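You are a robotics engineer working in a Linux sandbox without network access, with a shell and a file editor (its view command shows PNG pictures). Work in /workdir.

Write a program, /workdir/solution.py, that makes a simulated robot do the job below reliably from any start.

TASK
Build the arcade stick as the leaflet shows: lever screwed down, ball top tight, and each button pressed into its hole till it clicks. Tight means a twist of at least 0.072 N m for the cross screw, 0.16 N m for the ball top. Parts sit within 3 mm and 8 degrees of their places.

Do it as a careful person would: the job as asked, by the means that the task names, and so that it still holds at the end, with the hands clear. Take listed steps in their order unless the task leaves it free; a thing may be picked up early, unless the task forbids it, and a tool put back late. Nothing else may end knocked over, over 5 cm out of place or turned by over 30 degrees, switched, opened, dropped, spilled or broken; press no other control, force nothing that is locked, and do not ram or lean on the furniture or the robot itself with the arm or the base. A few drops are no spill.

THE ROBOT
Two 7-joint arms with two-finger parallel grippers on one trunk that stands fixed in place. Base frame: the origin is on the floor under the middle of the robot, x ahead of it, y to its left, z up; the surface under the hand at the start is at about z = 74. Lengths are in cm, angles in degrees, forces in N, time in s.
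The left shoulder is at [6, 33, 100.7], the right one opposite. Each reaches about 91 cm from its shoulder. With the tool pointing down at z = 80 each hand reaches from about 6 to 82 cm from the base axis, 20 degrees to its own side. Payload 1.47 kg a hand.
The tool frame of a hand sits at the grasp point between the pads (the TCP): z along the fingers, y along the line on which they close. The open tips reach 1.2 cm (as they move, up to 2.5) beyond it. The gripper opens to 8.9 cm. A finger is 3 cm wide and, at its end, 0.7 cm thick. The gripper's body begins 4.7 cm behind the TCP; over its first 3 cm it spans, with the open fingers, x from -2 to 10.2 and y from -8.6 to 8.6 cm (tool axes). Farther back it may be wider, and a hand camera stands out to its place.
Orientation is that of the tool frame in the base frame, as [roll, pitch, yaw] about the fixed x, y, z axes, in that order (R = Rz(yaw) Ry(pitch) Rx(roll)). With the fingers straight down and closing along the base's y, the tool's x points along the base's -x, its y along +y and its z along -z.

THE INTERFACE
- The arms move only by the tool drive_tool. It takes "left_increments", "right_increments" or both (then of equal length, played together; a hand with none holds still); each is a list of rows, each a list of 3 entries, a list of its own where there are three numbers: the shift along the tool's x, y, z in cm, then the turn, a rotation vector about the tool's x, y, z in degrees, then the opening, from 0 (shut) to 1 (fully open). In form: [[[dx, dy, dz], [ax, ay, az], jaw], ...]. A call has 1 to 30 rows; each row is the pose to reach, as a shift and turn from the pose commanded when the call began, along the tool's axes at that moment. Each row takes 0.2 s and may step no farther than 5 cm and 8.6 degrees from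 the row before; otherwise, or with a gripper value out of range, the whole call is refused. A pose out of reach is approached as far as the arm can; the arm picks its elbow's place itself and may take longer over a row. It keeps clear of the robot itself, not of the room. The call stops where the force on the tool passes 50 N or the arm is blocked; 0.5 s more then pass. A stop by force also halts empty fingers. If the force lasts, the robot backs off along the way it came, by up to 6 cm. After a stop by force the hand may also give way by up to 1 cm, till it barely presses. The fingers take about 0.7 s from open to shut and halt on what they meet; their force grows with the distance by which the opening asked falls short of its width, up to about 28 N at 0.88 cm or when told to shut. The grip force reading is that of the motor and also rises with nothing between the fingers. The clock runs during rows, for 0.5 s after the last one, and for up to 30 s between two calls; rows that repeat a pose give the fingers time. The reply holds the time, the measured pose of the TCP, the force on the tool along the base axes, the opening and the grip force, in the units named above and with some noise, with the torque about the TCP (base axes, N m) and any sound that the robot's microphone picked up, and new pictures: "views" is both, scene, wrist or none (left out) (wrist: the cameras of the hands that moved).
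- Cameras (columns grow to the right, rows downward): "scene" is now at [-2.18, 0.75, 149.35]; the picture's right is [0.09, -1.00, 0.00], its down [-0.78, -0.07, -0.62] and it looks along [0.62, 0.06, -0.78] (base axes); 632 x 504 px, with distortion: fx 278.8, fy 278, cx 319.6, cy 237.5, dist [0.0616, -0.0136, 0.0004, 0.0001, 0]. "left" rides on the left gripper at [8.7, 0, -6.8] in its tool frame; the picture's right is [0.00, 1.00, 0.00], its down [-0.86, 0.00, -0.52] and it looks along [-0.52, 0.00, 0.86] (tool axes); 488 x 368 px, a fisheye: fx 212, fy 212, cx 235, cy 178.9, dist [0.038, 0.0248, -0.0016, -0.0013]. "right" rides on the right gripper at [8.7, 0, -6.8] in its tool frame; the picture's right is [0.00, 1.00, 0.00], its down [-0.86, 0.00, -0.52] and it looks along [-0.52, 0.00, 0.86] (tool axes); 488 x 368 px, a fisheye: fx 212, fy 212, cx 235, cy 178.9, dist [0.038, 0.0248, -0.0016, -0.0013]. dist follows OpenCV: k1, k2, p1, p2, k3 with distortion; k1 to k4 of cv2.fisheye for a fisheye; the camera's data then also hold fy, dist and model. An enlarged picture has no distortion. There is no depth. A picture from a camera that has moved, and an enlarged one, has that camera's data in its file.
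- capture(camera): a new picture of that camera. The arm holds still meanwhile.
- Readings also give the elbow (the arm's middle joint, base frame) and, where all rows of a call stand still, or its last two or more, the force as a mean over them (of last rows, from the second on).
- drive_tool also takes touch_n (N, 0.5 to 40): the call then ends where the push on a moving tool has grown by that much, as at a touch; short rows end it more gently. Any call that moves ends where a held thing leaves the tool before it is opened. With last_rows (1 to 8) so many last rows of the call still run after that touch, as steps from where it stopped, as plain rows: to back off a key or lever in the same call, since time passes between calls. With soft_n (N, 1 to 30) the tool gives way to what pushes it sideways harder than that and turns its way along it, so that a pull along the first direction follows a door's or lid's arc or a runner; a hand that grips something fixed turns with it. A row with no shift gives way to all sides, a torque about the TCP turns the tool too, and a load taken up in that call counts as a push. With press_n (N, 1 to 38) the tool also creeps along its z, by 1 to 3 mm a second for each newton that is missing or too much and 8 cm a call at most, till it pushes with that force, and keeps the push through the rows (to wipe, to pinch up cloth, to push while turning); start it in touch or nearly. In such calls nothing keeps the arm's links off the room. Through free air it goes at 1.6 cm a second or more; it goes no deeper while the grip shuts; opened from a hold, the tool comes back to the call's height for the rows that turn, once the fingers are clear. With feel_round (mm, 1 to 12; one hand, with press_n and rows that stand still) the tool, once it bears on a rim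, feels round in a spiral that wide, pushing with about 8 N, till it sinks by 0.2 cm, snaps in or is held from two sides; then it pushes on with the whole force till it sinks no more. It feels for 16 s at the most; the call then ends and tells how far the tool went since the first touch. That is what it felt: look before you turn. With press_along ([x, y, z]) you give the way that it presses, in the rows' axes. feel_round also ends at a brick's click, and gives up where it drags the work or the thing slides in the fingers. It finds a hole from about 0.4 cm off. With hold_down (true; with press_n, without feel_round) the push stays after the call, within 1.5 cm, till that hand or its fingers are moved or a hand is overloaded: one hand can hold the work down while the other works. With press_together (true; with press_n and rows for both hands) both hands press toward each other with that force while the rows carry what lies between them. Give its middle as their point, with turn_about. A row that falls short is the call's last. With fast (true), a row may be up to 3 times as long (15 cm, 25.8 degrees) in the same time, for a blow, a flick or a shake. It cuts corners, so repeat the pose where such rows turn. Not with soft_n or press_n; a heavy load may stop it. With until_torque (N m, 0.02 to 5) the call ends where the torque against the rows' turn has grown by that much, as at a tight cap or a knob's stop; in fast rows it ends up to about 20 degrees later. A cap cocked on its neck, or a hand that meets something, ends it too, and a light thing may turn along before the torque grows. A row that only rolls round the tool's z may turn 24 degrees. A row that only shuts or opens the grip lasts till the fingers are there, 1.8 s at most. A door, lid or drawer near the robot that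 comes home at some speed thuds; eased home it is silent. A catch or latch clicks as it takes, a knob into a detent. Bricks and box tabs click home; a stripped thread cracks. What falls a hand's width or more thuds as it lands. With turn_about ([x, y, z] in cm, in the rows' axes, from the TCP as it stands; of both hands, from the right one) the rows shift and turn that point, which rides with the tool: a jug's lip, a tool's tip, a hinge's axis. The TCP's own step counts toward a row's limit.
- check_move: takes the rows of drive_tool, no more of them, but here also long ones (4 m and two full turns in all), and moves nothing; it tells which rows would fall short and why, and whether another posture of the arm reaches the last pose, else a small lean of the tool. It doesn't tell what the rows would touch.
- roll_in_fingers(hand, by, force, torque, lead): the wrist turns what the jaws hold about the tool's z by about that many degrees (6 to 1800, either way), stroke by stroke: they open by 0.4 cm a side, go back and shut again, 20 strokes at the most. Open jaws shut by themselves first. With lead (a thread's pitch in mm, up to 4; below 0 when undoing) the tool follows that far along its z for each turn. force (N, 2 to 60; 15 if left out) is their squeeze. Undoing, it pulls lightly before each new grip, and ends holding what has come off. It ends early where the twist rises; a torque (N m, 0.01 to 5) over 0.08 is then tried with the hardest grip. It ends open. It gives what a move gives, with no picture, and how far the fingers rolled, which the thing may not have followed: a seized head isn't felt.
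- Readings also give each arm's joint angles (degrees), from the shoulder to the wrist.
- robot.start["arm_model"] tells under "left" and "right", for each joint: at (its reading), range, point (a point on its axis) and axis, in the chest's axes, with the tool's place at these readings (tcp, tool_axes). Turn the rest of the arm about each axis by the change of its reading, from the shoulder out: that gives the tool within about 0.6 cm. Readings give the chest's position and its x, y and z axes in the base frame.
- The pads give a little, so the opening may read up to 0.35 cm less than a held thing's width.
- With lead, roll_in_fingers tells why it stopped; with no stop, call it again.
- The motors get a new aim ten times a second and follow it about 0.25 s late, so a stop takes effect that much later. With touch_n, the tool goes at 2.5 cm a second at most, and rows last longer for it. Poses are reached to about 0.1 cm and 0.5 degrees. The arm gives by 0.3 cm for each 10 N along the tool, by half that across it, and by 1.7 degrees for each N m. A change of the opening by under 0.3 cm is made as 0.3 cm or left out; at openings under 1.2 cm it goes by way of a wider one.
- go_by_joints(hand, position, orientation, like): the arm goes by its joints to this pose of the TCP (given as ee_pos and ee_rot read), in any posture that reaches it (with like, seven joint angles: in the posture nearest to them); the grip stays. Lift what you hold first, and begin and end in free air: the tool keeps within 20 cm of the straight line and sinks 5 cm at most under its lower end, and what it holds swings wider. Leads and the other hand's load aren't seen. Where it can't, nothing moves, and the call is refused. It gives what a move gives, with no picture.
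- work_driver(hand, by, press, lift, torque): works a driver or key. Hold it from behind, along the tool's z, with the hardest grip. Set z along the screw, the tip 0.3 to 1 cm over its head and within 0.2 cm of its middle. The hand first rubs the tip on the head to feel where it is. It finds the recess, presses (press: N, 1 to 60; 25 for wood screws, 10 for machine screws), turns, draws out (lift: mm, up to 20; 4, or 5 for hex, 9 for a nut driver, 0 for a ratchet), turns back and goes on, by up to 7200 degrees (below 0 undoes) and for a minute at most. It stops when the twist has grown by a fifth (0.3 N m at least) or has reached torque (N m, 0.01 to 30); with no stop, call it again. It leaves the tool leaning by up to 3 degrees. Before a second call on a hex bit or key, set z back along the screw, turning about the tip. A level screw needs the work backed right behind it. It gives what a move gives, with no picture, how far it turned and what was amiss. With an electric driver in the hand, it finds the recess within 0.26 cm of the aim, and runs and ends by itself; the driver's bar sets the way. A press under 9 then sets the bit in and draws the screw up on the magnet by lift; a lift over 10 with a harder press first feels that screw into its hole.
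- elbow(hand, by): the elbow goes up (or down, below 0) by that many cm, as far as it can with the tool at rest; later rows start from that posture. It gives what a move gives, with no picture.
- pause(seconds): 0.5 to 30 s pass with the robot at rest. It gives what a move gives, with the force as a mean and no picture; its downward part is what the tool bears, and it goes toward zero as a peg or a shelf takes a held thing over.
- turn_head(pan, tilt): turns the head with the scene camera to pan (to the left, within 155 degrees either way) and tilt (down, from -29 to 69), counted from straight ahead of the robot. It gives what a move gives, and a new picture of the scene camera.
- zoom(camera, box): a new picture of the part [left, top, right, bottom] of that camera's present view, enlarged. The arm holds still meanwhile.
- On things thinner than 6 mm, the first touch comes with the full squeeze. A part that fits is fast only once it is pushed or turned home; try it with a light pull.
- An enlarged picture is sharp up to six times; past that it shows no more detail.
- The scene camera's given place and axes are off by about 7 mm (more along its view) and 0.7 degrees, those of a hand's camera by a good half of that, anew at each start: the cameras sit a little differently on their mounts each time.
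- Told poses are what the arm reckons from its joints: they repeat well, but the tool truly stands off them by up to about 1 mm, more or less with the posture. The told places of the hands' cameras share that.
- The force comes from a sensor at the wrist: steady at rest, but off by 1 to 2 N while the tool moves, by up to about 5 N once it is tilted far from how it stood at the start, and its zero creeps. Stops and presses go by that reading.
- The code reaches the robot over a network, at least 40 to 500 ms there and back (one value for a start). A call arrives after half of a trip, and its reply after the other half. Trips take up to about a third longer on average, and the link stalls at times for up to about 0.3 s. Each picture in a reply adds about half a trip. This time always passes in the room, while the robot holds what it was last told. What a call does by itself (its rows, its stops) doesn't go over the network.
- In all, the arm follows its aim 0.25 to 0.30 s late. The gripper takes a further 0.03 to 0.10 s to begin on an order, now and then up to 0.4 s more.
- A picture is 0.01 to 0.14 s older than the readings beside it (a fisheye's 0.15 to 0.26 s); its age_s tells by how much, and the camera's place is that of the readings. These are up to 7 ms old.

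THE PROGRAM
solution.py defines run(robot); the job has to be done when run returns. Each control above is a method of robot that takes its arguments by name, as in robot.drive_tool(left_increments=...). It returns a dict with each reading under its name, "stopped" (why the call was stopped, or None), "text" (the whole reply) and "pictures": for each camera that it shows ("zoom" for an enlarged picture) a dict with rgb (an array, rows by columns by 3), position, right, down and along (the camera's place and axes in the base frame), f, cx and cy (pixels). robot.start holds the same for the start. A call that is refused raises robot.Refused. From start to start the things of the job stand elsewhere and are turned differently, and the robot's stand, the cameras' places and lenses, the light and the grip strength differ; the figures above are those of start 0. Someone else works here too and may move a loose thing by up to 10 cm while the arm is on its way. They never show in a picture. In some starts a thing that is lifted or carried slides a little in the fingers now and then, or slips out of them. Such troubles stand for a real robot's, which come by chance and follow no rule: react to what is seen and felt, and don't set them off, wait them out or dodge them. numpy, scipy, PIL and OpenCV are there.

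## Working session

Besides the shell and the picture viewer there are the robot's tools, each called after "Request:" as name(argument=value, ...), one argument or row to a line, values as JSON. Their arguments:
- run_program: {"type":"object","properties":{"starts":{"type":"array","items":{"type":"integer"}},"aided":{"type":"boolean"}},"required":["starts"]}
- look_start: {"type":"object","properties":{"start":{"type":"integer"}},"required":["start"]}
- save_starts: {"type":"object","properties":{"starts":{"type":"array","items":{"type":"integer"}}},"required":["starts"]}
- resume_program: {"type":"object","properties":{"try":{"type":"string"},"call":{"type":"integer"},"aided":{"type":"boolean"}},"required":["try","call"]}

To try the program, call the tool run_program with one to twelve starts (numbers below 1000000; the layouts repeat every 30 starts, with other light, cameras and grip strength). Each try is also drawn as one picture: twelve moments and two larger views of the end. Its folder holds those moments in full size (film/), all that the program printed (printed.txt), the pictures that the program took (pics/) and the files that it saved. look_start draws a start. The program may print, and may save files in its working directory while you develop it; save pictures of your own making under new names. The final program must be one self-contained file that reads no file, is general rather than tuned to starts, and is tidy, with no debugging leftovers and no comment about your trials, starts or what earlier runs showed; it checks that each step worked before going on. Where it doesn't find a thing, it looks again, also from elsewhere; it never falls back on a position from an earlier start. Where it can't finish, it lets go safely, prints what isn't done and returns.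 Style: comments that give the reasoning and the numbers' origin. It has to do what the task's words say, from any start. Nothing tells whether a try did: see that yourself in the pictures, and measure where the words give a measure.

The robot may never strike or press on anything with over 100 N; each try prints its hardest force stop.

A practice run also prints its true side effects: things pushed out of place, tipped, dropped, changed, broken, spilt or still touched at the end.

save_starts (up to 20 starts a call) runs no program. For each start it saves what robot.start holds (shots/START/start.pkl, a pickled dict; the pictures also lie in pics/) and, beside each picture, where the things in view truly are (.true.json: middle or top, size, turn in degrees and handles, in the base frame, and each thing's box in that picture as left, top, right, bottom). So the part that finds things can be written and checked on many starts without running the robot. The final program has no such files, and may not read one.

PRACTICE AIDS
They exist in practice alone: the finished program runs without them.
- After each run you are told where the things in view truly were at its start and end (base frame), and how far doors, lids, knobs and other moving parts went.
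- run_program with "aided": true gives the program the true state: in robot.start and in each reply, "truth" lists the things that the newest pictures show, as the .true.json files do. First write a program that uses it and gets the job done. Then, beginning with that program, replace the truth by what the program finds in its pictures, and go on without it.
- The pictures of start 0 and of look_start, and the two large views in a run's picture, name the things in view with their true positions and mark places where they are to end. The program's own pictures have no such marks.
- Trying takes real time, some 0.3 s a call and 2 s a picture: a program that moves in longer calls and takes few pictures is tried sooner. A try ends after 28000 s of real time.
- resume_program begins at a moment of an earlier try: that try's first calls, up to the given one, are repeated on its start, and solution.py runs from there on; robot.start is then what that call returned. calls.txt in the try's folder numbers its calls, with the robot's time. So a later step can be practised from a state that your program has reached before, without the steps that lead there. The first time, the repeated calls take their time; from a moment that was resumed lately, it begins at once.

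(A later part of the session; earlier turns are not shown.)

```bash
cd /workdir/dev && ls -la && wc -l p?_*.py && cat p1_core.py
```

```text
total 292
drwxr-xr-x 2 agent agent  4096 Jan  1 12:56 .
drwxr-xr-x 8 agent agent  4096 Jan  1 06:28 ..
-rw-r--r-- 1 agent agent  1819 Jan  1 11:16 _f.py
-rw-r--r-- 1 agent agent   534 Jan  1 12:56 _snip.py
-rw-r--r-- 1 agent agent  2147 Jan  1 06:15 base.py
-rw-r--r-- 1 agent agent   487 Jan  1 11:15 bfit.py
-rwxr-xr-x 1 agent agent    68 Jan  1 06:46 blob.sh
-rw-r--r-- 1 agent agent   559 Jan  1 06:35 cal0.pkl
-rw-r--r-- 1 agent agent  1239 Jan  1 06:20 cam.py
-rwxr-xr-x 1 agent agent   684 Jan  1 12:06 dev.sh
-rw-r--r-- 1 agent agent  1242 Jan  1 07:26 ds.py
-rw-r--r-- 1 agent agent   262 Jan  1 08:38 ed.py
-rw-r--r-- 1 agent agent  1051 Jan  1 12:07 extra.py
-rw-r--r-- 1 agent agent  1698 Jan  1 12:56 fake.py
-rw-r--r-- 1 agent agent  1532 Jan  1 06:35 geo1.py
-rw-r--r-- 1 agent agent  2597 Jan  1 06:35 geo2.py
-rw-r--r-- 1 agent agent  2003 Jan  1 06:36 geo3.py
-rw-r--r-- 1 agent agent  1898 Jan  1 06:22 kin.py
-rw-r--r-- 1 agent agent   206 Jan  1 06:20 lay.py
-rw-r--r-- 1 agent agent  1329 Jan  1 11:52 lib.py
-rwxr-xr-x 1 agent agent   116 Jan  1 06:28 mk.sh
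-rw-r--r-- 1 agent agent   806 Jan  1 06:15 mont.py
-rw-r--r-- 1 agent agent  1478 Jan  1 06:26 ov.py
-rw-r--r-- 1 agent agent   593 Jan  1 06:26 ov2.py
-rw-r--r-- 1 agent agent 21728 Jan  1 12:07 p1_core.py
-rw-r--r-- 1 agent agent 17296 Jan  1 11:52 p2_view.py
-rw-r--r-- 1 agent agent  8202 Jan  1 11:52 p3_parts.py
-rw-r--r-- 1 agent agent 16542 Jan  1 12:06 p4_find.py
-rw-r--r-- 1 agent agent 20405 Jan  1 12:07 p5_bench.py
-rw-r--r-- 1 agent agent 15456 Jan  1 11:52 p6_handling.py
-rw-r--r-- 1 agent agent 17140 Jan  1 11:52 p7_steps.py
-rwxr-xr-x 1 agent agent   133 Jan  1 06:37 r.sh
-rw-r--r-- 1 agent agent  1253 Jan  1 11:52 sum.py
-rw-r--r-- 1 agent agent  1357 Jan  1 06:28 t1.py
-rw-r--r-- 1 agent agent  2005 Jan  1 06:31 t2.py
-rw-r--r-- 1 agent agent  2764 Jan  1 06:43 t3.py
-rw-r--r-- 1 agent agent  1755 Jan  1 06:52 t4.py
-rw-r--r-- 1 agent agent  2442 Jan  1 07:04 t5.py
-rw-r--r-- 1 agent agent  2047 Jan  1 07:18 t6.py
-rw-r--r-- 1 agent agent  9612 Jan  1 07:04 t_blob.py
-rw-r--r-- 1 agent agent  8016 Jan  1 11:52 t_dev.py
-rw-r--r-- 1 agent agent  3170 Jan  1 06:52 t_truth.py
-rw-r--r-- 1 agent agent  1042 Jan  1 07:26 test_find.py
-rw-r--r-- 1 agent agent   670 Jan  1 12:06 undef.py
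   436 p1_core.py
   325 p2_view.py
   148 p3_parts.py
   271 p4_find.py
   359 p5_bench.py
   307 p6_handling.py
   367 p7_steps.py
  2213 total
"""Builds the arcade stick: lever, two screws, dust washer, ball top, eight buttons.

Lengths are in cm and angles in degrees, in the robot's base frame, unless said otherwise.
"""
import contextlib
import math

import cv2
import numpy as np
from scipy import ndimage
from scipy.spatial.transform import Rotation

TABLE = 74.0                    # height of the table top, from the robot's description
UP = np.array([0.0, 0.0, 1.0])
LEVEL = np.eye(3)[:2]           # the two level directions
FULL_OPEN = 8.88                # the opening that the gripper reads when told 1


class Failed(Exception):
    """A step did not work out; the text says which and how."""


# ---------------------------------------------------------------- geometry

def turn(vector):
    """Rotation matrix (or matrices) of a rotation vector in degrees."""
    return Rotation.from_rotvec(np.array(vector, float), degrees=True).as_matrix()


def turn_of(matrix):
    """Rotation vector, in degrees, of a rotation matrix (or matrices)."""
    return Rotation.from_matrix(matrix).as_rotvec(degrees=True)


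def heading(angle):
    """Level unit vector at this angle from the base's x."""
    return np.array([math.cos(math.radians(angle)), math.sin(math.radians(angle)), 0.0])


def bearing(vector):
    return math.degrees(math.atan2(vector[1], vector[0]))


def unit(vector):
    return vector / (np.linalg.norm(vector, axis=-1, keepdims=True) + 1e-12)


def level_gap(a, b):
    return math.hypot(a[0] - b[0], a[1] - b[1])


def at_height(point, z):
    return np.array([point[0], point[1], z], float)


def tilt_of(axes):
    return math.degrees(math.acos(np.clip(axes[2, 2], -1, 1)))


def wrap(angle, period=360.0):
    return (angle + period / 2) % period - period / 2


def tool_axes(facing, lean=0.0):
    """Axes of a tool that points down with its camera toward `facing`.

    `lean` swings the fingertips toward `facing`, about the line on which the fingers close, so the
    pads stay upright and can still take an upright round thing.
    """
    return turn(facing * UP) @ np.diag([1.0, -1.0, -1.0]) @ turn([0, lean, 0])


def tip_reach(width):
    """How far the fingertips lie beyond the TCP; measured by touching the table at these openings."""
    return float(np.interp(width, [0, 0.8, 2.2, 3.6, 5.3, 7.0, 8.9], [2.47, 2.52, 2.54, 2.49, 2.25, 1.87, 1.25]))


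# ---------------------------------------------------------------- the room, as far as the arms must avoid it

class Block:
    """An upright prism from the table to `top`: a rectangle with rounded corners (or a circle)."""

    def __init__(self, centre, top, length=0.0, width=0.0, yaw=0.0, radius=0.0):
        self.centre, self.top, self.radius = at_height(centre, 0.0), top, radius
        self.half = np.array([length, width]) / 2
        self.axes = turn(yaw * UP)[:2, :2]

    def level_distance(self, points):
        beyond = np.abs((points[..., :2] - self.centre[:2]) @ self.axes) - self.half
        outside = np.hypot(np.maximum(beyond[..., 0], 0), np.maximum(beyond[..., 1], 0))
        return outside + np.minimum(beyond.max(-1), 0) - self.radius

    def distance(self, points):
        aside, above = self.level_distance(points), points[..., 2] - self.top
        return np.hypot(np.maximum(aside, 0), np.maximum(above, 0)) + np.minimum(np.maximum(aside, above), 0)


class Room(dict):
    """The blocks that stand for each known thing, by the thing's name."""

    def blocks(self, skip=()):
        return [block for name, blocks in self.items() if name not in skip for block in blocks]

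    def distance(self, points, skip=()):
        """Distance of each point from the nearest thing that isn't in `skip`."""
        flat = points.reshape(-1, 3)
        least = np.full(len(flat), 99.0)
        for block in self.blocks(skip):
            near = flat[:, 2] < block.top + 10      # 10 cm exceeds any sphere's radius with its margin
            least[near] = np.minimum(least[near], block.distance(flat[near]))
        return least.reshape(points.shape[:-1])


# ---------------------------------------------------------------- the arm

# Spheres round the links, matched to the arm's outline in head camera pictures: the joint that
# carries the sphere (from 0), its place from the shoulder with all joints at zero (y outward), its
# radius. The radii include 1 cm for what that match may have missed.
ARM_SPHERES = np.array([
    (2, 0, 0, 12, 7), (2, 0, 0, 20, 7), (2, 3, -1, 27, 7), (3, 5.25, -1, 29.3, 7), (3, 5.25, 7, 29.3, 7),
    (3, 0, 8, 34, 6.5), (3, -2.5, 4, 39, 6.5), (3, -2.5, 0, 45, 6), (4, -2.5, 0, 51, 6), (4, -2.5, 5, 57, 5.5),
    (4, -2.5, 5, 63.5, 5.5), (5, -2.5, -1, 63.5, 6), (5, -10.1, 0, 63.5, 6), (5, -10.1, 0, 70, 5.2)])


def hand_spheres(width):
    """Spheres (x, y, z, radius in the tool frame) round a hand whose fingers stand `width` apart."""
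    tip = tip_reach(width)
    spheres = [(0, -3, -6.9, 2.4), (0, 0, -6.9, 2.4), (0, 3, -6.9, 2.4),       # body
               (0, -2, -11, 3.5), (0, 2, -11, 3.5), (0, 0, -15, 4.2),
               (-3.9, 0, -9.4, 1.9), (-3.9, 0, -12, 1.9),                       # counterweight
               (9.2, 0, -7.2, 2.4), (6.3, 0, -10.5, 1.2)]                       # camera and its stalk
    for side in (-1, 1):
        pad = width / 2
        spheres += [(x, side * (pad + 0.35), tip - back, 0.37)
                    for x in (-1.15, -0.4, 0.4, 1.15) for back in (0.37, 1.2)]
        spheres += [(x, side * (pad + 0.5), tip - back, 0.7) for x in (-0.8, 0.8) for back in (2.2, 3.6)]
        spheres += [(0, side * (pad + 0.7), tip - 1.5, 0.6), (0, side * (pad + 0.8), tip - 5.4, 1.5),
                    (0, side * (pad + 2.9), tip - 7.2, 1.5)]                    # rib and knuckles
    return np.array(spheres)


class Arm:
    """Kinematics of one arm, from the model that the robot gives. Works on many postures at once."""

    def __init__(self, model, chest):
        self.low, self.high = np.array(model['range']).T
        axes, shift, points, directions = np.eye(3), np.zeros(3), [], []
        for point, axis, reading in zip(model['point'], model['axis'], model['at']):
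            point, axis = np.array(point), unit(np.array(axis))
            points.append(axes @ point + shift + chest)
            directions.append(axes @ axis)
            back = turn(-reading * axis)
            shift, axes = shift + axes @ (point - back @ point), axes @ back
        self.points, self.directions = np.array(points), np.array(directions)
        self.tcp = axes @ model['tcp'] + shift + chest
        self.tool = Rotation.from_matrix(axes @ np.array(model['tool_axes']).T).as_matrix()
        self.shoulder = self.points[0]
        self.side = np.sign(self.shoulder[1])       # the arms mirror each other
        self.cross = np.array([np.cross(np.eye(3), axis) for axis in self.directions])

    def links(self, joints):
        angles = np.radians(np.atleast_2d(joints))[:, :, None, None]
        steps = np.eye(3) + np.sin(angles) * self.cross + (1 - np.cos(angles)) * (self.cross @ self.cross)
        axes, shifts = np.empty_like(steps), np.empty(steps.shape[:3])
        rotation, shift = np.broadcast_to(np.eye(3), steps[:, 0].shape), 0.0
        for j, point in enumerate(self.points):
            shift = shift + (rotation @ (point - steps[:, j] @ point)[..., None])[..., 0]
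            rotation = rotation @ steps[:, j]
            axes[:, j], shifts[:, j] = rotation, shift
        return axes, shifts

    def solve(self, joints, position, axes, rounds):
        """Least joint motion to these tool poses, which is how the robot itself follows rows.

        Returns the postures and how far each falls short (a radian counts as 20 cm).
        """
        joints = np.array(np.atleast_2d(joints), float)
        for done in range(rounds + 1):
            rotations, shifts = self.links(joints)
            tcp = rotations[:, 6] @ self.tcp + shifts[:, 6]
            now = rotations[:, 6] @ self.tool
            error = np.hstack([position - tcp, 20 * np.radians(turn_of(axes @ now.transpose(0, 2, 1)))])
            if done == rounds:
                return joints, np.linalg.norm(error, axis=1)
            spin = np.einsum('njab,jb->nja', rotations, self.directions)
            pivot = np.einsum('njab,jb->nja', rotations, self.points) + shifts
            jacobian = np.concatenate([np.cross(spin, tcp[:, None] - pivot), 20 * spin], 2)
            pull = np.linalg.solve(jacobian.transpose(0, 2, 1) @ jacobian + 0.5 * np.eye(6), error[..., None])
            step = np.degrees(jacobian @ pull)[..., 0]
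            step *= np.minimum(1, 15 / (np.abs(step).max(1, keepdims=True) + 1e-9))
            joints = np.clip(joints + step, self.low, self.high)

    def polar(self, position, axes, last_joint=0.0):
        """A pose as (azimuth, radius, height, tilt about two level axes, yaw), seen from the shoulder.

        The yaw is the camera's side, from straight outward; it is unwound so as to match the last
        joint, which is at its ends when the camera faces the shoulder.
        """
        azimuth = bearing(position - self.shoulder)
        local = turn(-azimuth * UP) @ axes
        swing = np.cross(-UP, local[:, 2])
        tilt = unit(swing) * math.degrees(math.atan2(np.linalg.norm(swing), -local[2, 2]))
        yaw, expected = bearing((turn(-tilt) @ local)[:, 0]), self.side * last_joint
        return np.array([azimuth, level_gap(position, self.shoulder), position[2], tilt[0], tilt[1],
                         expected + wrap(yaw - expected)])

    def poses(self, polar):
        """Positions and axes of an array of polar poses."""
        flat = polar.reshape(-1, 6)
        round_shoulder = turn(flat[:, :1] * UP)
        position = self.shoulder * [1, 1, 0] + round_shoulder[:, :, 0] * flat[:, 1:2] + flat[:, 2:3] * UP
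        axes = round_shoulder @ turn(np.c_[flat[:, 3:5], np.zeros(len(flat))]) @ turn(flat[:, 5:] * UP)
        shape = polar.shape[:-1]
        return position.reshape(*shape, 3), (axes @ tool_axes(0)).reshape(*shape, 3, 3)

    def upright_postures(self, position, axes):
        """Postures with the elbow up that reach these poses, and how far each falls short."""
        polar = np.array([self.polar(p, a) for p, a in zip(position, axes)])
        seed = np.tile([0.0, 15, 0, 95, 0, 70, 0], (len(polar), 1))
        seed[:, 0], seed[:, 6] = -self.side * polar[:, 0], self.side * polar[:, 5]
        return self.solve(seed, position, axes, 25)

    def strained(self, joints):
        """True where a joint is within 4 degrees of its end, or the arm nearly straight (J4 near 23)."""
        return ((joints < self.low + 4) | (joints > self.high - 4)).any(-1) | (joints[..., 3] < 38)

    def spheres(self, joints, on_tool):
        """Centres and radii of the arm's spheres, followed by those of `on_tool`."""
        rotations, shifts = self.links(joints)
        link = np.r_[ARM_SPHERES[:, 0].astype(int), np.full(len(on_tool), 6)]
        at_zero = np.vstack([self.shoulder + ARM_SPHERES[:, 1:4] * [1, self.side, 1],
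                             self.tcp + on_tool[:, :3] @ self.tool.T])
        centres = np.einsum('nsab,sb->nsa', rotations[:, link], at_zero) + shifts[:, link]
        return centres, np.r_[ARM_SPHERES[:, 4], on_tool[:, 3]]


# ---------------------------------------------------------------- moving a hand

NOTHING = np.zeros((0, 4))
TRAVEL_MARGIN = 1.5     # room kept round the hand on its way; things are mapped to about 0.7 cm


class Hand:
    """One arm with its gripper: plans clear paths and drives them."""

    def __init__(self, robot, name, room):
        self.robot, self.name, self.room = robot, name, room
        self.arm = Arm(robot.start['arm_model'][name], np.array(robot.start['chest position']))
        self.opening = FULL_OPEN    # the opening last asked for
        self.held = None            # the Held part, if any
        self.left_at = {}           # where each part was when this hand ceased to hold it
        self.partner = None         # the other hand; only one works at a time
        self.heard = ''             # the sounds since this was last emptied
        self.read(robot.start)

    def read(self, reply):
        def value(key):
            return np.array(reply[f'{self.name}_{key}'], float)
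        self.reply, self.position, self.joints = reply, value('ee_pos'), value('joint angles')
        self.axes = Rotation.from_euler('xyz', value('ee_rot'), degrees=True).as_matrix()
        self.width, self.force = float(value('width')), value('force')
        self.heard += str(reply.get('heard') or '')
        return reply

    def to_base(self, point):
        return self.position + self.axes @ point

    def to_tool(self, point):
        return (point - self.position) @ self.axes

    def part_with(self):
        """Notes that the held part is gone, and returns its name."""
        held, self.held = self.held, None
        self.left_at[held.name] = held.pose(self)[0]
        return held.name

    # ---- driving

    def rows(self, positions, axes):
        """Rows through these poses. They count from the measured pose, so errors don't add up."""
        jaw = float(np.clip(self.opening / FULL_OPEN, 0, 1))
        return [[self.to_tool(p).tolist(), turn_of(self.axes.T @ a).tolist(), jaw] for p, a in zip(positions, axes)]

    def drive(self, positions, axes, **options):
        """Drives through the poses, 30 rows to a call. Returns why it stopped, or None."""
        for first in range(0, len(positions), 30):
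            rows = self.rows(positions[first:first + 30], axes[first:first + 30])
            stopped = self.read(self.robot.drive_tool(**{self.name + '_increments': rows}, **options))['stopped']
            if stopped and self.held and 'left the tool' in stopped:
                raise Failed(f'the {self.part_with()} has slipped out of the fingers')
            if stopped:
                return stopped
        return None

    def line(self, position, axes=None, step=2.0, about=np.zeros(3)):
        """Poses on the straight way from here; the tool point `about` goes straight while the tool turns."""
        axes = self.axes if axes is None else axes
        start, end, spin = self.to_base(about), position + axes @ about, turn_of(self.axes.T @ axes)
        count = max(1, math.ceil(np.linalg.norm(end - start) / step), math.ceil(np.linalg.norm(spin) / 7))
        share = np.arange(1, count + 1)[:, None] / count
        turned = self.axes @ turn(share * spin)
        return start + share * (end - start) - turned @ about, turned

    def move(self, position, axes=None, step=2.0, about=np.zeros(3), **options):
        return self.drive(*self.line(position, axes, step, about), **options)

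    def lower(self, position, axes, slowly, touch_n):
        """Goes down to a pose, or till it touches. A stop comes 0.25 s late, so the last stretch is slow."""
        heights = np.arange(self.position[2] - position[2] - 0.5, slowly, -0.5)
        heights = np.r_[heights, np.arange(slowly, 0.01, -0.12), 0]
        return self.drive(position + np.outer(heights, UP), [axes] * len(heights), touch_n=touch_n)

    def shift(self, by, **options):
        return self.move(self.position + by, **options)

    def hold(self, rows=3, **options):
        return self.drive([self.position] * rows, [self.axes] * rows, **options)

    def set_opening(self, width):
        self.opening = width
        self.hold(4)
        return self.width

    # ---- planning

    def clearances(self, joints, width, load, skip=()):
        """For each posture, how near arm, hand and load (spheres) come to the things, and to the table."""
        centres, radii = self.arm.spheres(joints, np.vstack([hand_spheres(width), load]))
        return (self.room.distance(centres, skip) - radii).min(1), (centres[..., 2] - TABLE - radii).min(1)

    def rate(self, positions, axes, width, load=NOTHING, skip=()):
        """Clearance from the things at each pose with the elbow up; minus infinity where the pose can't be had."""
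        joints, short = self.arm.upright_postures(positions, axes)
        things, table = self.clearances(joints, width, load, skip)
        return np.where((short < 0.05) & ~self.arm.strained(joints) & (table > 0.3), things, -np.inf)

    def rehearse(self, positions, axes):
        """Postures along several paths (path, pose, ...) from here, and which paths can be followed."""
        joints, along = np.tile(self.joints, (len(positions), 1)), []
        able = np.ones(len(positions), bool)
        for k in range(positions.shape[1]):
            joints, short = self.arm.solve(joints, positions[:, k], axes[:, k], 2)
            able &= (short < 0.3) & ((joints > self.arm.low + 1) & (joints < self.arm.high - 1)).all(1)
            along.append(joints)
        return np.stack(along, 1), able & ~self.arm.strained(joints)

    def routes(self, goal):
        """Ways to a polar pose: straight, or up, round the shoulder and down, at several heights."""
        here = self.arm.polar(self.position, self.axes, self.joints[6])
        yield np.linspace(here, goal, 6)
        for height in (84, 88, 93, 98, 104, 110):
            if height < max(here[2], goal[2]) - 5:
                continue
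            for furthest in (80, 60, 48, 36):
                if furthest < 80 and furthest > max(here[1], goal[1]):
                    continue
                corners = np.array([here, here, here, goal, goal, goal])
                corners[2:4, 2] = np.maximum(corners[2:4, 2], height)
                corners[2:4, 1] = np.minimum(corners[2:4, 1], furthest)
                for end, inner in ((1, 2), (4, 3)):
                    # Leave and arrive upright for as long as the arm reaches that high.
                    rise = 99 if corners[end, 1] < 62 else 5
                    corners[end, 2] = min(corners[inner, 2], corners[end, 2] + rise)
                yield corners

    @staticmethod
    def sample(corners):
        """Polar poses along the corners, no farther apart than one row may step."""
        poses = []
        for a, b in zip(corners[:-1], corners[1:]):
            change = np.abs(b - a)
            shift = math.hypot(math.radians(change[0]) * max(a[1], b[1]), change[1], change[2])
            spin = abs(b[0] - a[0] + b[5] - a[5]) + math.hypot(change[3], change[4])
            spin += change[0] * math.radians(max(math.hypot(a[3], a[4]), math.hypot(b[3], b[4])))
            count = math.ceil(max(shift / 3.5, spin / 7.5) - 1e-6)
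            poses += [a + (b - a) * k / count for k in range(1, count + 1)]
        return np.array(poses or [corners[-1]])

    def plan(self, position, axes):
        """The shortest clear path to a pose, as positions and axes; None if there is none."""
        posture = self.arm.upright_postures(position[None], axes[None])[0][0]
        paths = sorted(map(self.sample, self.routes(self.arm.polar(position, axes, posture[6]))), key=len)
        longest = len(paths[-1])
        positions, turned = self.arm.poses(np.array([np.pad(p, ((0, longest - len(p)), (0, 0)), 'edge') for p in paths]))
        joints, able = self.rehearse(positions, turned)
        width, load = (self.width, self.held.spheres()) if self.held else (self.opening, NOTHING)
        for k in np.flatnonzero(able):
            count = len(paths[k])
            steps = np.vstack([self.joints, joints[k, :count]])
            halves = np.linspace(0, count, 2 * count + 1)
            postures = np.array([np.interp(halves, range(count + 1), angles) for angles in steps.T]).T
            clear = np.minimum(*self.clearances(postures, width, load))
            # The full margin can't be had right at the ends, which lie close to the work.
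            asked = np.minimum.reduce([np.full(len(halves), TRAVEL_MARGIN), clear[0] - 0.3 + 0.2 * halves,
                                       max(clear[-1], 0.2) - 0.1 + 0.2 * (count - halves)])
            if (clear >= asked).all():
                return positions[k, :count], turned[k, :count]
        return None

    def travel(self, position, axes):
        """Goes to a pose by a clear path, if need be by way of the rest pose. False if there is no way."""
        if not self.partner.rest():
            raise Failed(f'the {self.partner.name} hand cannot get out of the way')
        path = self.plan(position, axes)
        if path is None and self.rest():
            path = self.plan(position, axes)
        if path is None:
            return False
        stopped = self.drive(*path)
        if stopped:
            raise Failed(f'the {self.name} hand did not get through: {stopped}')
        return True

    def go(self, position, axes):
        if not self.travel(position, axes):
            raise Failed(f'the {self.name} hand finds no clear way')

    def rest(self):
        """Goes high up beside the table's middle, out of the other arm's and the head camera's way.

        Rows let the elbow wander, so there it is set upright again.
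        """
        position = self.arm.shoulder + 26 * heading(32 * self.arm.side)
        position[2] = 108
        axes = tool_axes(32 * self.arm.side)
        if np.linalg.norm(position - self.position) > 2:
            path = self.plan(position, axes)
            if path is None or self.drive(*path):
                return False
        like = self.arm.upright_postures(position[None], axes[None])[0][0]
        if np.abs(like - self.joints).max() > 12:
            with contextlib.suppress(self.robot.Refused):
                self.read(self.robot.go_by_joints(
                    hand=self.name, position=position.tolist(), like=like.tolist(),
                    orientation=Rotation.from_matrix(axes).as_euler('xyz', degrees=True).tolist()))
        return True
```

```bash
cd /workdir/dev && cat p5_bench.py
```

```text
# ---------------------------------------------------------------- what lies where

# Where each part's frame ends up, in the case's frame.
SEATS = {'lever': SQUARE_HOLE - 3.0 * UP, 'washer': SQUARE_HOLE + 0.9 * UP, 'ball': SQUARE_HOLE + 5.1 * UP,
         **{name: hole + 0.25 * UP for name, hole in zip(SCREWS, SCREW_HOLES)},
         **{name: hole - FLANGE_BOTTOM * UP for name, (hole, _) in BUTTON_HOLES.items()}}
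# How far above that it may be seen once it has dropped in. Loose screws stand 0.5 high.
PLAY = {'lever': 0.25, 'washer': 0.3, 'ball': 0.3, **dict.fromkeys(SCREWS, 0.9), **dict.fromkeys(BUTTON_HOLES, 0.5)}

# Where the hands' cameras go to look the table over (y is mirrored for the right one). The second
# set sees into what the tall things hide from the first.
SCANS = (((42, 42), (68, 42), (68, 14), (42, 14)), ((36, 28), (54, 54), (77, 32), (71, 3), (55, 26)))
SCAN_HEIGHT = 114

LEAST_SCORE = 0.14      # of a sighting in a wide view; the grey button on the grey table gets about 0.2
LEAST_SHARE = 0.35      # of an outline in a close view; an outline in the wrong place gets under 0.3


def least_share(name):
    """The buttons and the ball have clear outlines, but are so alike that each half fits the others."""
    return 0.55 if name in BUTTON_HOLES or name == 'ball' else LEAST_SHARE


class Held:
    """A part in a hand: its pose in the tool frame, the Grip that it was taken by, and the tilt at which it lay."""

    def __init__(self, name, grip, origin, axes, tilt):
        self.name, self.grip, self.origin, self.axes, self.tilt = name, grip, origin, axes, tilt
        self.as_taken = origin, axes

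    def spheres(self):
        spheres = KINDS[self.name].spheres
        return np.c_[self.origin + spheres[:, :3] @ self.axes.T, spheres[:, 3]]

    def pose(self, hand):
        return hand.to_base(self.origin), hand.axes @ self.axes

    def tool_poses(self, origins, axes):
        """The poses of the tool that bring the part to these poses."""
        tools = axes @ self.axes.T
        return origins - tools @ self.origin, tools


class Bench:
    """What is known of the things on the table, and the looking that keeps it up to date."""

    def __init__(self, robot):
        self.robot, self.room, self.poses = robot, Room(), {}
        self.placed = []        # the parts that sit in the case, and so move with it
        self.missed = []        # (name, place) of sightings that a close look did not bear out
        self.surveys = 0
        self.hands = self.left, self.right = [Hand(robot, name, self.room) for name in ('left', 'right')]
        for hand, partner in (self.hands, self.hands[::-1]):
            hand.camera, hand.partner = Camera(robot, hand.name, hand), partner
        self.head = Camera(robot, 'scene')

    def put(self, name, origin, axes):
        self.poses[name], self.room[name] = (origin, axes), KINDS[name].blocks(origin, axes)
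        for part in self.placed if name == 'case' else ():
            self.put(part, *self.seat(part))

    def forget(self, name):
        self.poses.pop(name, None)
        self.room.pop(name, None)

    def pose(self, name):
        if name not in self.poses:
            raise Failed(f'the {name} is nowhere to be seen')
        return self.poses[name]

    def middle(self, name):
        origin, axes = self.pose(name)
        return origin + axes @ KINDS[name].middle

    def seat(self, name):
        origin, axes = self.pose('case')
        return origin + axes @ SEATS[name], axes

    def floor(self, place):
        """The point on which a thing would lie at this place: on the table, the case, the rack or the lever's plate."""
        under = [self.room[name][0] for name in ('case', 'rack', 'block', 'lever') if name in self.room]
        return at_height(place, max([TABLE] + [block.top for block in under if block.level_distance(place) < 0]))

    def nearer_hand(self, point):
        return self.left if point[1] > 0 else self.right

    # ---- close looks

    def in_sight(self, eyes, name):
        """Which of these camera places have a free line of sight to a thing."""
        point = self.middle(name) + 0.5 * UP
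        line = point + np.linspace(0.05, 1, 24)[:, None, None] * (eyes - point)
        return self.room.distance(line, skip=[name]).min(0) > 0.3

    def peer(self, hand, name, away_from=None, heights=(7, 11, 16, 22), leans=(25, 10, 40, 55),
             facings=(0, -40, 40, -80, 80, -120, 120)):
        """Takes a hand's camera to a close, free view of a thing, if asked a different one than before."""
        point = self.middle(name)
        outward = bearing(point - hand.arm.shoulder)
        options = [(height, tool_axes(outward + facing, lean)) for height in heights for lean in leans for facing in facings]
        tools = np.array([tool for _, tool in options])
        positions = point + np.outer([height for height, _ in options], UP) - 2 * tools[:, :, 2]
        eyes, hand.opening = hand.camera.eyes(positions, tools), hand.opening if hand.held else FULL_OPEN
        good = (hand.rate(positions, tools, hand.opening) > 2) & self.in_sight(eyes, name)
        if away_from is not None:
            good &= np.linalg.norm((eyes - away_from)[:, :2], axis=1) > 6
        return any(hand.travel(positions[k], tools[k]) for k in np.flatnonzero(good)[:4])

    def sight(self, hand, name, span=1.0, focus=None):
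        """Measures a thing, or its part round `focus`, from where the hand is. It may lie up to `span` off."""
        kind, (origin, axes) = KINDS[name], self.pose(name)
        solid = case_solid(self.placed) if name == 'case' else kind.solid
        view = hand.camera.look(self.middle(name) if focus is None else focus, min(kind.size, 8) + span + 0.6)
        view.floor = self.floor(origin)[2] - 0.1 if name in BUTTON_HOLES else 0
        turnable = kind.period or name in BUTTON_HOLES and kind.nearest_rest(axes) == 85
        turns = np.arange(-4 - 2 * span, 5 + 2 * span) * 2 if turnable else (0,)
        grain = float(np.clip(kind.size / 25, 0.04, 0.12))
        _, origin, axes = search(view, solid, [(origin, turn(a * UP) @ axes) for a in turns], span, grain)
        origin, axes, share = settle([view], solid, origin, axes, np.diag([0.15, 0.15, 0.05]),
                                     [2 * UP] if turnable else [], (2.5 * grain, 1.2 * grain, 0.6 * grain))
        if share < least_share(name):
            self.missed.append((name, self.middle(name)))
            raise Failed(f'the {name} is not where it was')
        self.put(name, origin, axes)
        return view

    def circle_ball(self):
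        """Looks for the ball's hole from low down, on three sides. False if it can't be told how the ball lies."""
        hand, looks = self.nearer_hand(self.middle('ball')), []
        for side in (-120, 0, 120):
            if self.peer(hand, 'ball', heights=(4, 7), leans=(-35, -20, 0), facings=side + np.array([0, -20, 20])):
                looks.append((self.sight(hand, 'ball', span=2), self.middle('ball')))
        if looks:
            self.put('ball', self.middle('ball'), ball_axes(looks))
        return len(looks) == 3 or tilt_of(self.pose('ball')[1]) > 0

    def sight_held(self, hand):
        """Measures how a part sits in the fingers; it may have slid down, or turned between the pads."""
        held, kind = hand.held, KINDS[hand.held.name]
        origin, axes = held.pose(hand)
        along, across, down = hand.axes.T

        def look(point, radius):
            view = hand.camera.look(origin + axes @ point, radius)
            view.load = NOTHING
            return view

        def swung(tilts):
            return [(origin + (axes - turned) @ held.grip.point, turned) for turned in turn(np.outer(tilts, across)) @ axes]

        if held.name == 'driver':
            # The cross on its top tells how far it has slid, and then the bit how it leans.
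            views, grain = [look(17.5 * UP, 8), look(UP, 2.4)], 0.05
            origin = driver_by_cross(views[0], origin, axes, across)
            _, origin, axes = search(views[1], driver_solid(DRIVER_CHIN, DRIVER_BIT), swung(np.arange(-4, 4.01, 0.1)),
                                     0.24, 0.03, np.array([across, UP]))
            solid, turns = driver_solid(DRIVER_CROSS, DRIVER_SIDES, DRIVER_CHIN, DRIVER_BIT), [across, 0.5 * along]
        else:
            views, grain = [look(kind.centre, kind.size + 0.7)], float(np.clip(kind.size / 40, 0.025, 0.08))
            solid, turns = kind.solid, [] if held.name == 'ball' else [3 * across, 0.7 * along]
            _, origin, axes = search(views[0], solid, swung(range(-21, 22, 3) if turns else [0]), 16 * grain, grain,
                                     np.array([across / 8, UP]))
        origin, axes, share = settle(views, solid, origin, axes, [0.12 * along, 0.05 * across, 0.08 * down], turns,
                                     (2.5 * grain, 1.5 * grain, grain), held.grip.point)
        if share < LEAST_SHARE:
            raise Failed(f'the {held.name} does not sit in the fingers as it should')
        held.origin, held.axes = hand.to_tool(origin), hand.axes.T @ axes

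    def seen_seated(self, hand, name):
        """Whether a part is seen in its seat, from where the hand is."""
        kind, (seat, axes), play = KINDS[name], self.seat(name), PLAY[name]
        view = hand.camera.look(seat + kind.middle + play / 2 * UP, kind.size + play / 2 + 0.6)
        view.floor = seat[2] if name in SCREWS else CASE_TOP - 0.1
        grain = float(np.clip(kind.size / 40, 0.025, 0.08))
        _, origin, _ = search(view, kind.solid, [(seat + play / 2 * UP, axes)], play / 2 + 0.15, grain,
                              np.array([hand.axes[:, 1] / 5, UP]))
        origin, _, share = settle([view], kind.solid, origin, axes, np.diag([0.05, 0.05, 0.15]), [], (2 * grain, grain))
        return share > least_share(name) and level_gap(origin, seat) < 0.3 and origin[2] - seat[2] < play

    def confirm(self, hand, name, looked_at=True):
        """Checks that a part sits in its seat, if need be from a second side. If so it now belongs to the case."""
        self.put(name, *self.seat(name))
        seated = looked_at and self.seen_seated(hand, name)
        if not seated and self.peer(hand, name, hand.camera.eyes(hand.position, hand.axes), leans=(0, 10, 25, 40)):
            with contextlib.suppress(Failed):       # the last hole to be filled leaves little to see of the case
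                self.sight(hand, 'case', focus=self.seat('lever')[0] + 8 * self.pose('case')[1][:, 0] + 3 * UP)
            seated = self.seen_seated(hand, name)
        if seated:
            self.placed.append(name)
        else:
            self.forget(name)
        return seated

    def likely_poses(self, name, place):
        """The ways in which a part may lie at a place. A button may also stand, or be cocked, in a hole there."""
        kind, floor = KINDS[name], self.floor(place)
        poses = [kind.resting(floor, yaw, tilt) for tilt in ((0,) if name == 'ball' else kind.rests)
                 for yaw in (range(0, 360, 6) if tilt % 180 or name == 'lever' else (0,))]
        if name == 'ball' and level_gap(place, self.seat(name)[0]) < 1.5:
            return [(self.seat(name)[0] + height * UP, np.eye(3)) for height in (0, 0.3, 0.6, 0.9)]
        if name == 'washer':
            poses.append((at_height(place, WASHER_TOP), np.eye(3)))
        for other in BUTTON_HOLES if name in BUTTON_HOLES else ():
            mouth = at_height(self.seat(other)[0], CASE_TOP)
            if other not in self.placed and level_gap(mouth, place) < 2.5:
                poses += [(mouth - depth * axes[:, 2], axes) for depth in (0.4, 1.0, 1.7, 2.3)
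                          for axes in [np.eye(3)] + [tipped(yaw, 12) for yaw in range(0, 360, 45)]]
        return poses

    def inspect(self, name, place, span=1.2):
        """Looks from two sides for a part within `span` of a place, however it may lie. Returns whether it is there."""
        self.forget(name)
        kind, hand, poses, views = KINDS[name], self.nearer_hand(place), self.likely_poses(name, place), []
        floor = self.floor(place)[2]
        self.put(name, *poses[0])
        while len(views) < 2 and self.peer(hand, name, views[0].eye if views else None):
            views.append(hand.camera.look(poses[0][0] + poses[0][1] @ kind.centre, kind.size + span))
            views[-1].floor = floor - 0.1
        self.forget(name)
        if not views:
            return False

        def merit(matches):     # at a wrong height, the views disagree about the place
            return np.mean([score for score, _, _ in matches]) - 0.15 * min(level_gap(matches[0][1], matches[-1][1]), 1)

        best = max(zip(*(screw_matches(view, poses) if name in SCREWS else trials(view, kind.solid, poses, span, 0.08)
                         for view in views)), key=merit)
        score, origin, axes = max(best, key=lambda match: match[0])
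        if name in SCREWS:
            origin, axes, _ = settle(views, SCREW, origin, axes, np.diag([0.08, 0.08, 0.04]), [3 * UP], (0.1, 0.06, 0.03))
            there = score > 0.76        # a screw matches by 0.9, the edges of other things by 0.7 at most
        else:
            cocked = name in BUTTON_HOLES and origin[2] < floor - 0.2
            turns = 5 * LEVEL if cocked else [3 * UP] if kind.period or kind.nearest_rest(axes) == 85 else []
            origin, axes, _ = settle(views, kind.solid, origin, axes, np.diag([0.2, 0.2, 0.3 if cocked else 0.05]),
                                     turns, (0.3, 0.15, 0.08), kind.middle)
            # Each posture of the arm has its own small error, so each view is judged by itself.
            there = all(settle([view], kind.solid, origin, axes, 0.08 * np.eye(3), [], (0.12, 0.06))[2] > least_share(name)
                        for view in views)
        # It must not be a neighbour that was taken for it.
        if there and self.room.distance(origin + axes @ kind.middle + 0.1 * UP, skip=['case', 'rack', 'lever']) > 0.1:
            self.put(name, origin, axes)
        return name in self.poses

    # ---- looking the whole table over

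    def scan(self, places):
        """Wide views from above, by hand."""
        views = {hand: [] for hand in self.hands}
        for hand in self.hands:
            hand.opening = hand.opening if hand.held else FULL_OPEN
            for x, y in places:
                eye = np.array([x, y * hand.arm.side, SCAN_HEIGHT])
                tool = tool_axes(bearing(eye - hand.arm.shoulder), 15)
                if hand.travel(eye - tool @ hand.camera.mount[0], tool):
                    views[hand].append(hand.camera.look(at_height(eye, TABLE), 20))
        return views

    def find(self, name, views, skip=()):
        """Takes the best sighting of a thing. Each time that a close look missed it there halves a place's score."""
        found = [(score / 2 ** sum(name == other and level_gap(origin, place) < 1.5 for other, place in self.missed), origin, axes)
                 for score, origin, axes in sightings(views, KINDS[name], self.room.blocks(skip)) if score > LEAST_SCORE]
        if found:
            self.put(name, *max(found, key=lambda item: item[0])[1:])

    def survey(self):
        """Finds anew all that is neither in the case nor in a hand."""
        if not self.surveys:
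            # Till the tall things are found, all is taken to be as high as the driver, and the leaflet behind.
            self.room['unknown'] = [Block((50, 0), 97, 60, 160), Block((100, 0), 101, 40, 160)]
        for hand in self.hands:
            hand.rest()
        overviews = [self.head.look(np.array(point), radius)
                     for point, radius in (((60.0, 30, 85), 38), ((60.0, -30, 85), 38), ((88.0, 3, 86), 45))]
        by_hand = self.scan(SCANS[self.surveys % 2])
        views = sum(by_hand.values(), [])
        in_hand = [hand.held.name for hand in self.hands if hand.held]
        # The red button and the ball are alike in colour and size, and what is lost may have fallen over.
        doubtful = ['red', 'ball'] + [name for name in KINDS if self.surveys and name not in self.poses]
        doubtful += [name for name, _ in self.missed]
        for name in KINDS:
            if name not in self.placed:
                self.forget(name)
        self.room.pop('unknown', None)
        self.find('case', views, skip=self.placed)
        if 'leaflet' not in self.room:
            self.room['leaflet'] = leaflet_blocks(*find_leaflet(overviews[2], views))
        if 'driver' not in in_hand:
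            self.find('driver', overviews[:2], skip=list(self.room))
            # The head camera may be 3 cm off.
            self.room['driver'] = [Block(self.middle('driver'), DRIVER_TIP + DRIVER_LENGTH, radius=6)]
        for hand in self.hands:
            if not hand.camera.error.any():
                self.put('case', *calibrate(hand, *self.pose('case'), by_hand[hand]))
        self.surveys += 1
        if 'driver' not in in_hand:
            self.find_driver(views)
        for more in (True, False):
            self.find_parts(views, in_hand, doubtful)
            if more and any(name not in self.poses and name not in in_hand for name in KINDS):
                views = views + sum(self.scan(SCANS[self.surveys % 2]).values(), [])
            else:
                break

    def find_driver(self, views):
        """Measures the driver from close by. Its square top leaves two ways for the block under it to lie."""
        hand = self.nearer_hand(self.middle('driver'))
        if not self.peer(hand, 'driver'):
            raise Failed('the driver cannot be looked at')
        self.sight(hand, 'driver', span=4)
        origin, axes = self.pose('driver')

        def score(turned):
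            pose = at_height(origin, TABLE), turned
            return sum(search(view, KINDS['block'].solid, [pose], 0.5, 0.1)[0] for view in views
                       if view.shows(view.project(origin)))

        axes = max((axes, turn(90 * UP) @ axes), key=score)
        self.put('driver', origin, axes)
        self.put('block', at_height(origin, TABLE), axes)

    def find_parts(self, views, in_hand, doubtful):
        missing = [name for name in KINDS if name not in (*self.poses, *in_hand)]
        # Large things come first, since each thing that is found is ruled out for the rest.
        for name in missing:
            if name not in SCREWS:
                self.find(name, views, skip=['rack'] if name == 'washer' else [])
        if 'rack' in self.poses and 'washer' in self.poses and 'washer' not in self.placed:
            origin, axes = self.poses['rack']
            if (self.middle('washer') - origin) @ axes[:, 0] > 0:
                self.put('rack', origin, turn(180 * UP) @ axes)
        if 'ball' in missing:
            self.forget('ball')     # it may have taken the red button's place
        for name in missing:
            if KINDS[name].rests and (name in doubtful or name not in self.poses):
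                self.hunt(name, views)

    def hunt(self, name, views):
        """Looks closely at the places where a part may be, the likeliest first, till it is found."""
        self.forget(name)
        kind, seat = KINDS[name], self.seat(name)[0]
        left_at = [hand.left_at[name] for hand in self.hands if name in hand.left_at]
        if name != 'ball' and any(level_gap(place, seat) < 2.5 for place in left_at):
            if self.confirm(self.nearer_hand(seat), name, looked_at=False):
                return
        others = self.room.blocks(['rack'] if name == 'washer' else [])
        upright = [] if name in SCREWS else [origin for score, origin, _ in sightings(views, kind, others) if score > LEAST_SCORE]
        on_case = [place for place in specks(views, kind, self.room.blocks(['case']), CASE_TOP, left_at)
                   if self.floor(place)[2] > TABLE] if left_at else []
        on_table, tried = specks(views, kind, others, TABLE, left_at), []
        for places, most, span in ((upright, 2, 1.2), (on_table, 5, 1.2), (left_at, 2, 3.0), (on_case, 4, 1.5)):
            last = len(tried) + most
            for place in places:
                if len(tried) < last and (places is left_at or all(level_gap(place, other) > 1.3 for other in tried)):
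                    tried.append(place)
                    if self.inspect(name, place, span):
                        return
```

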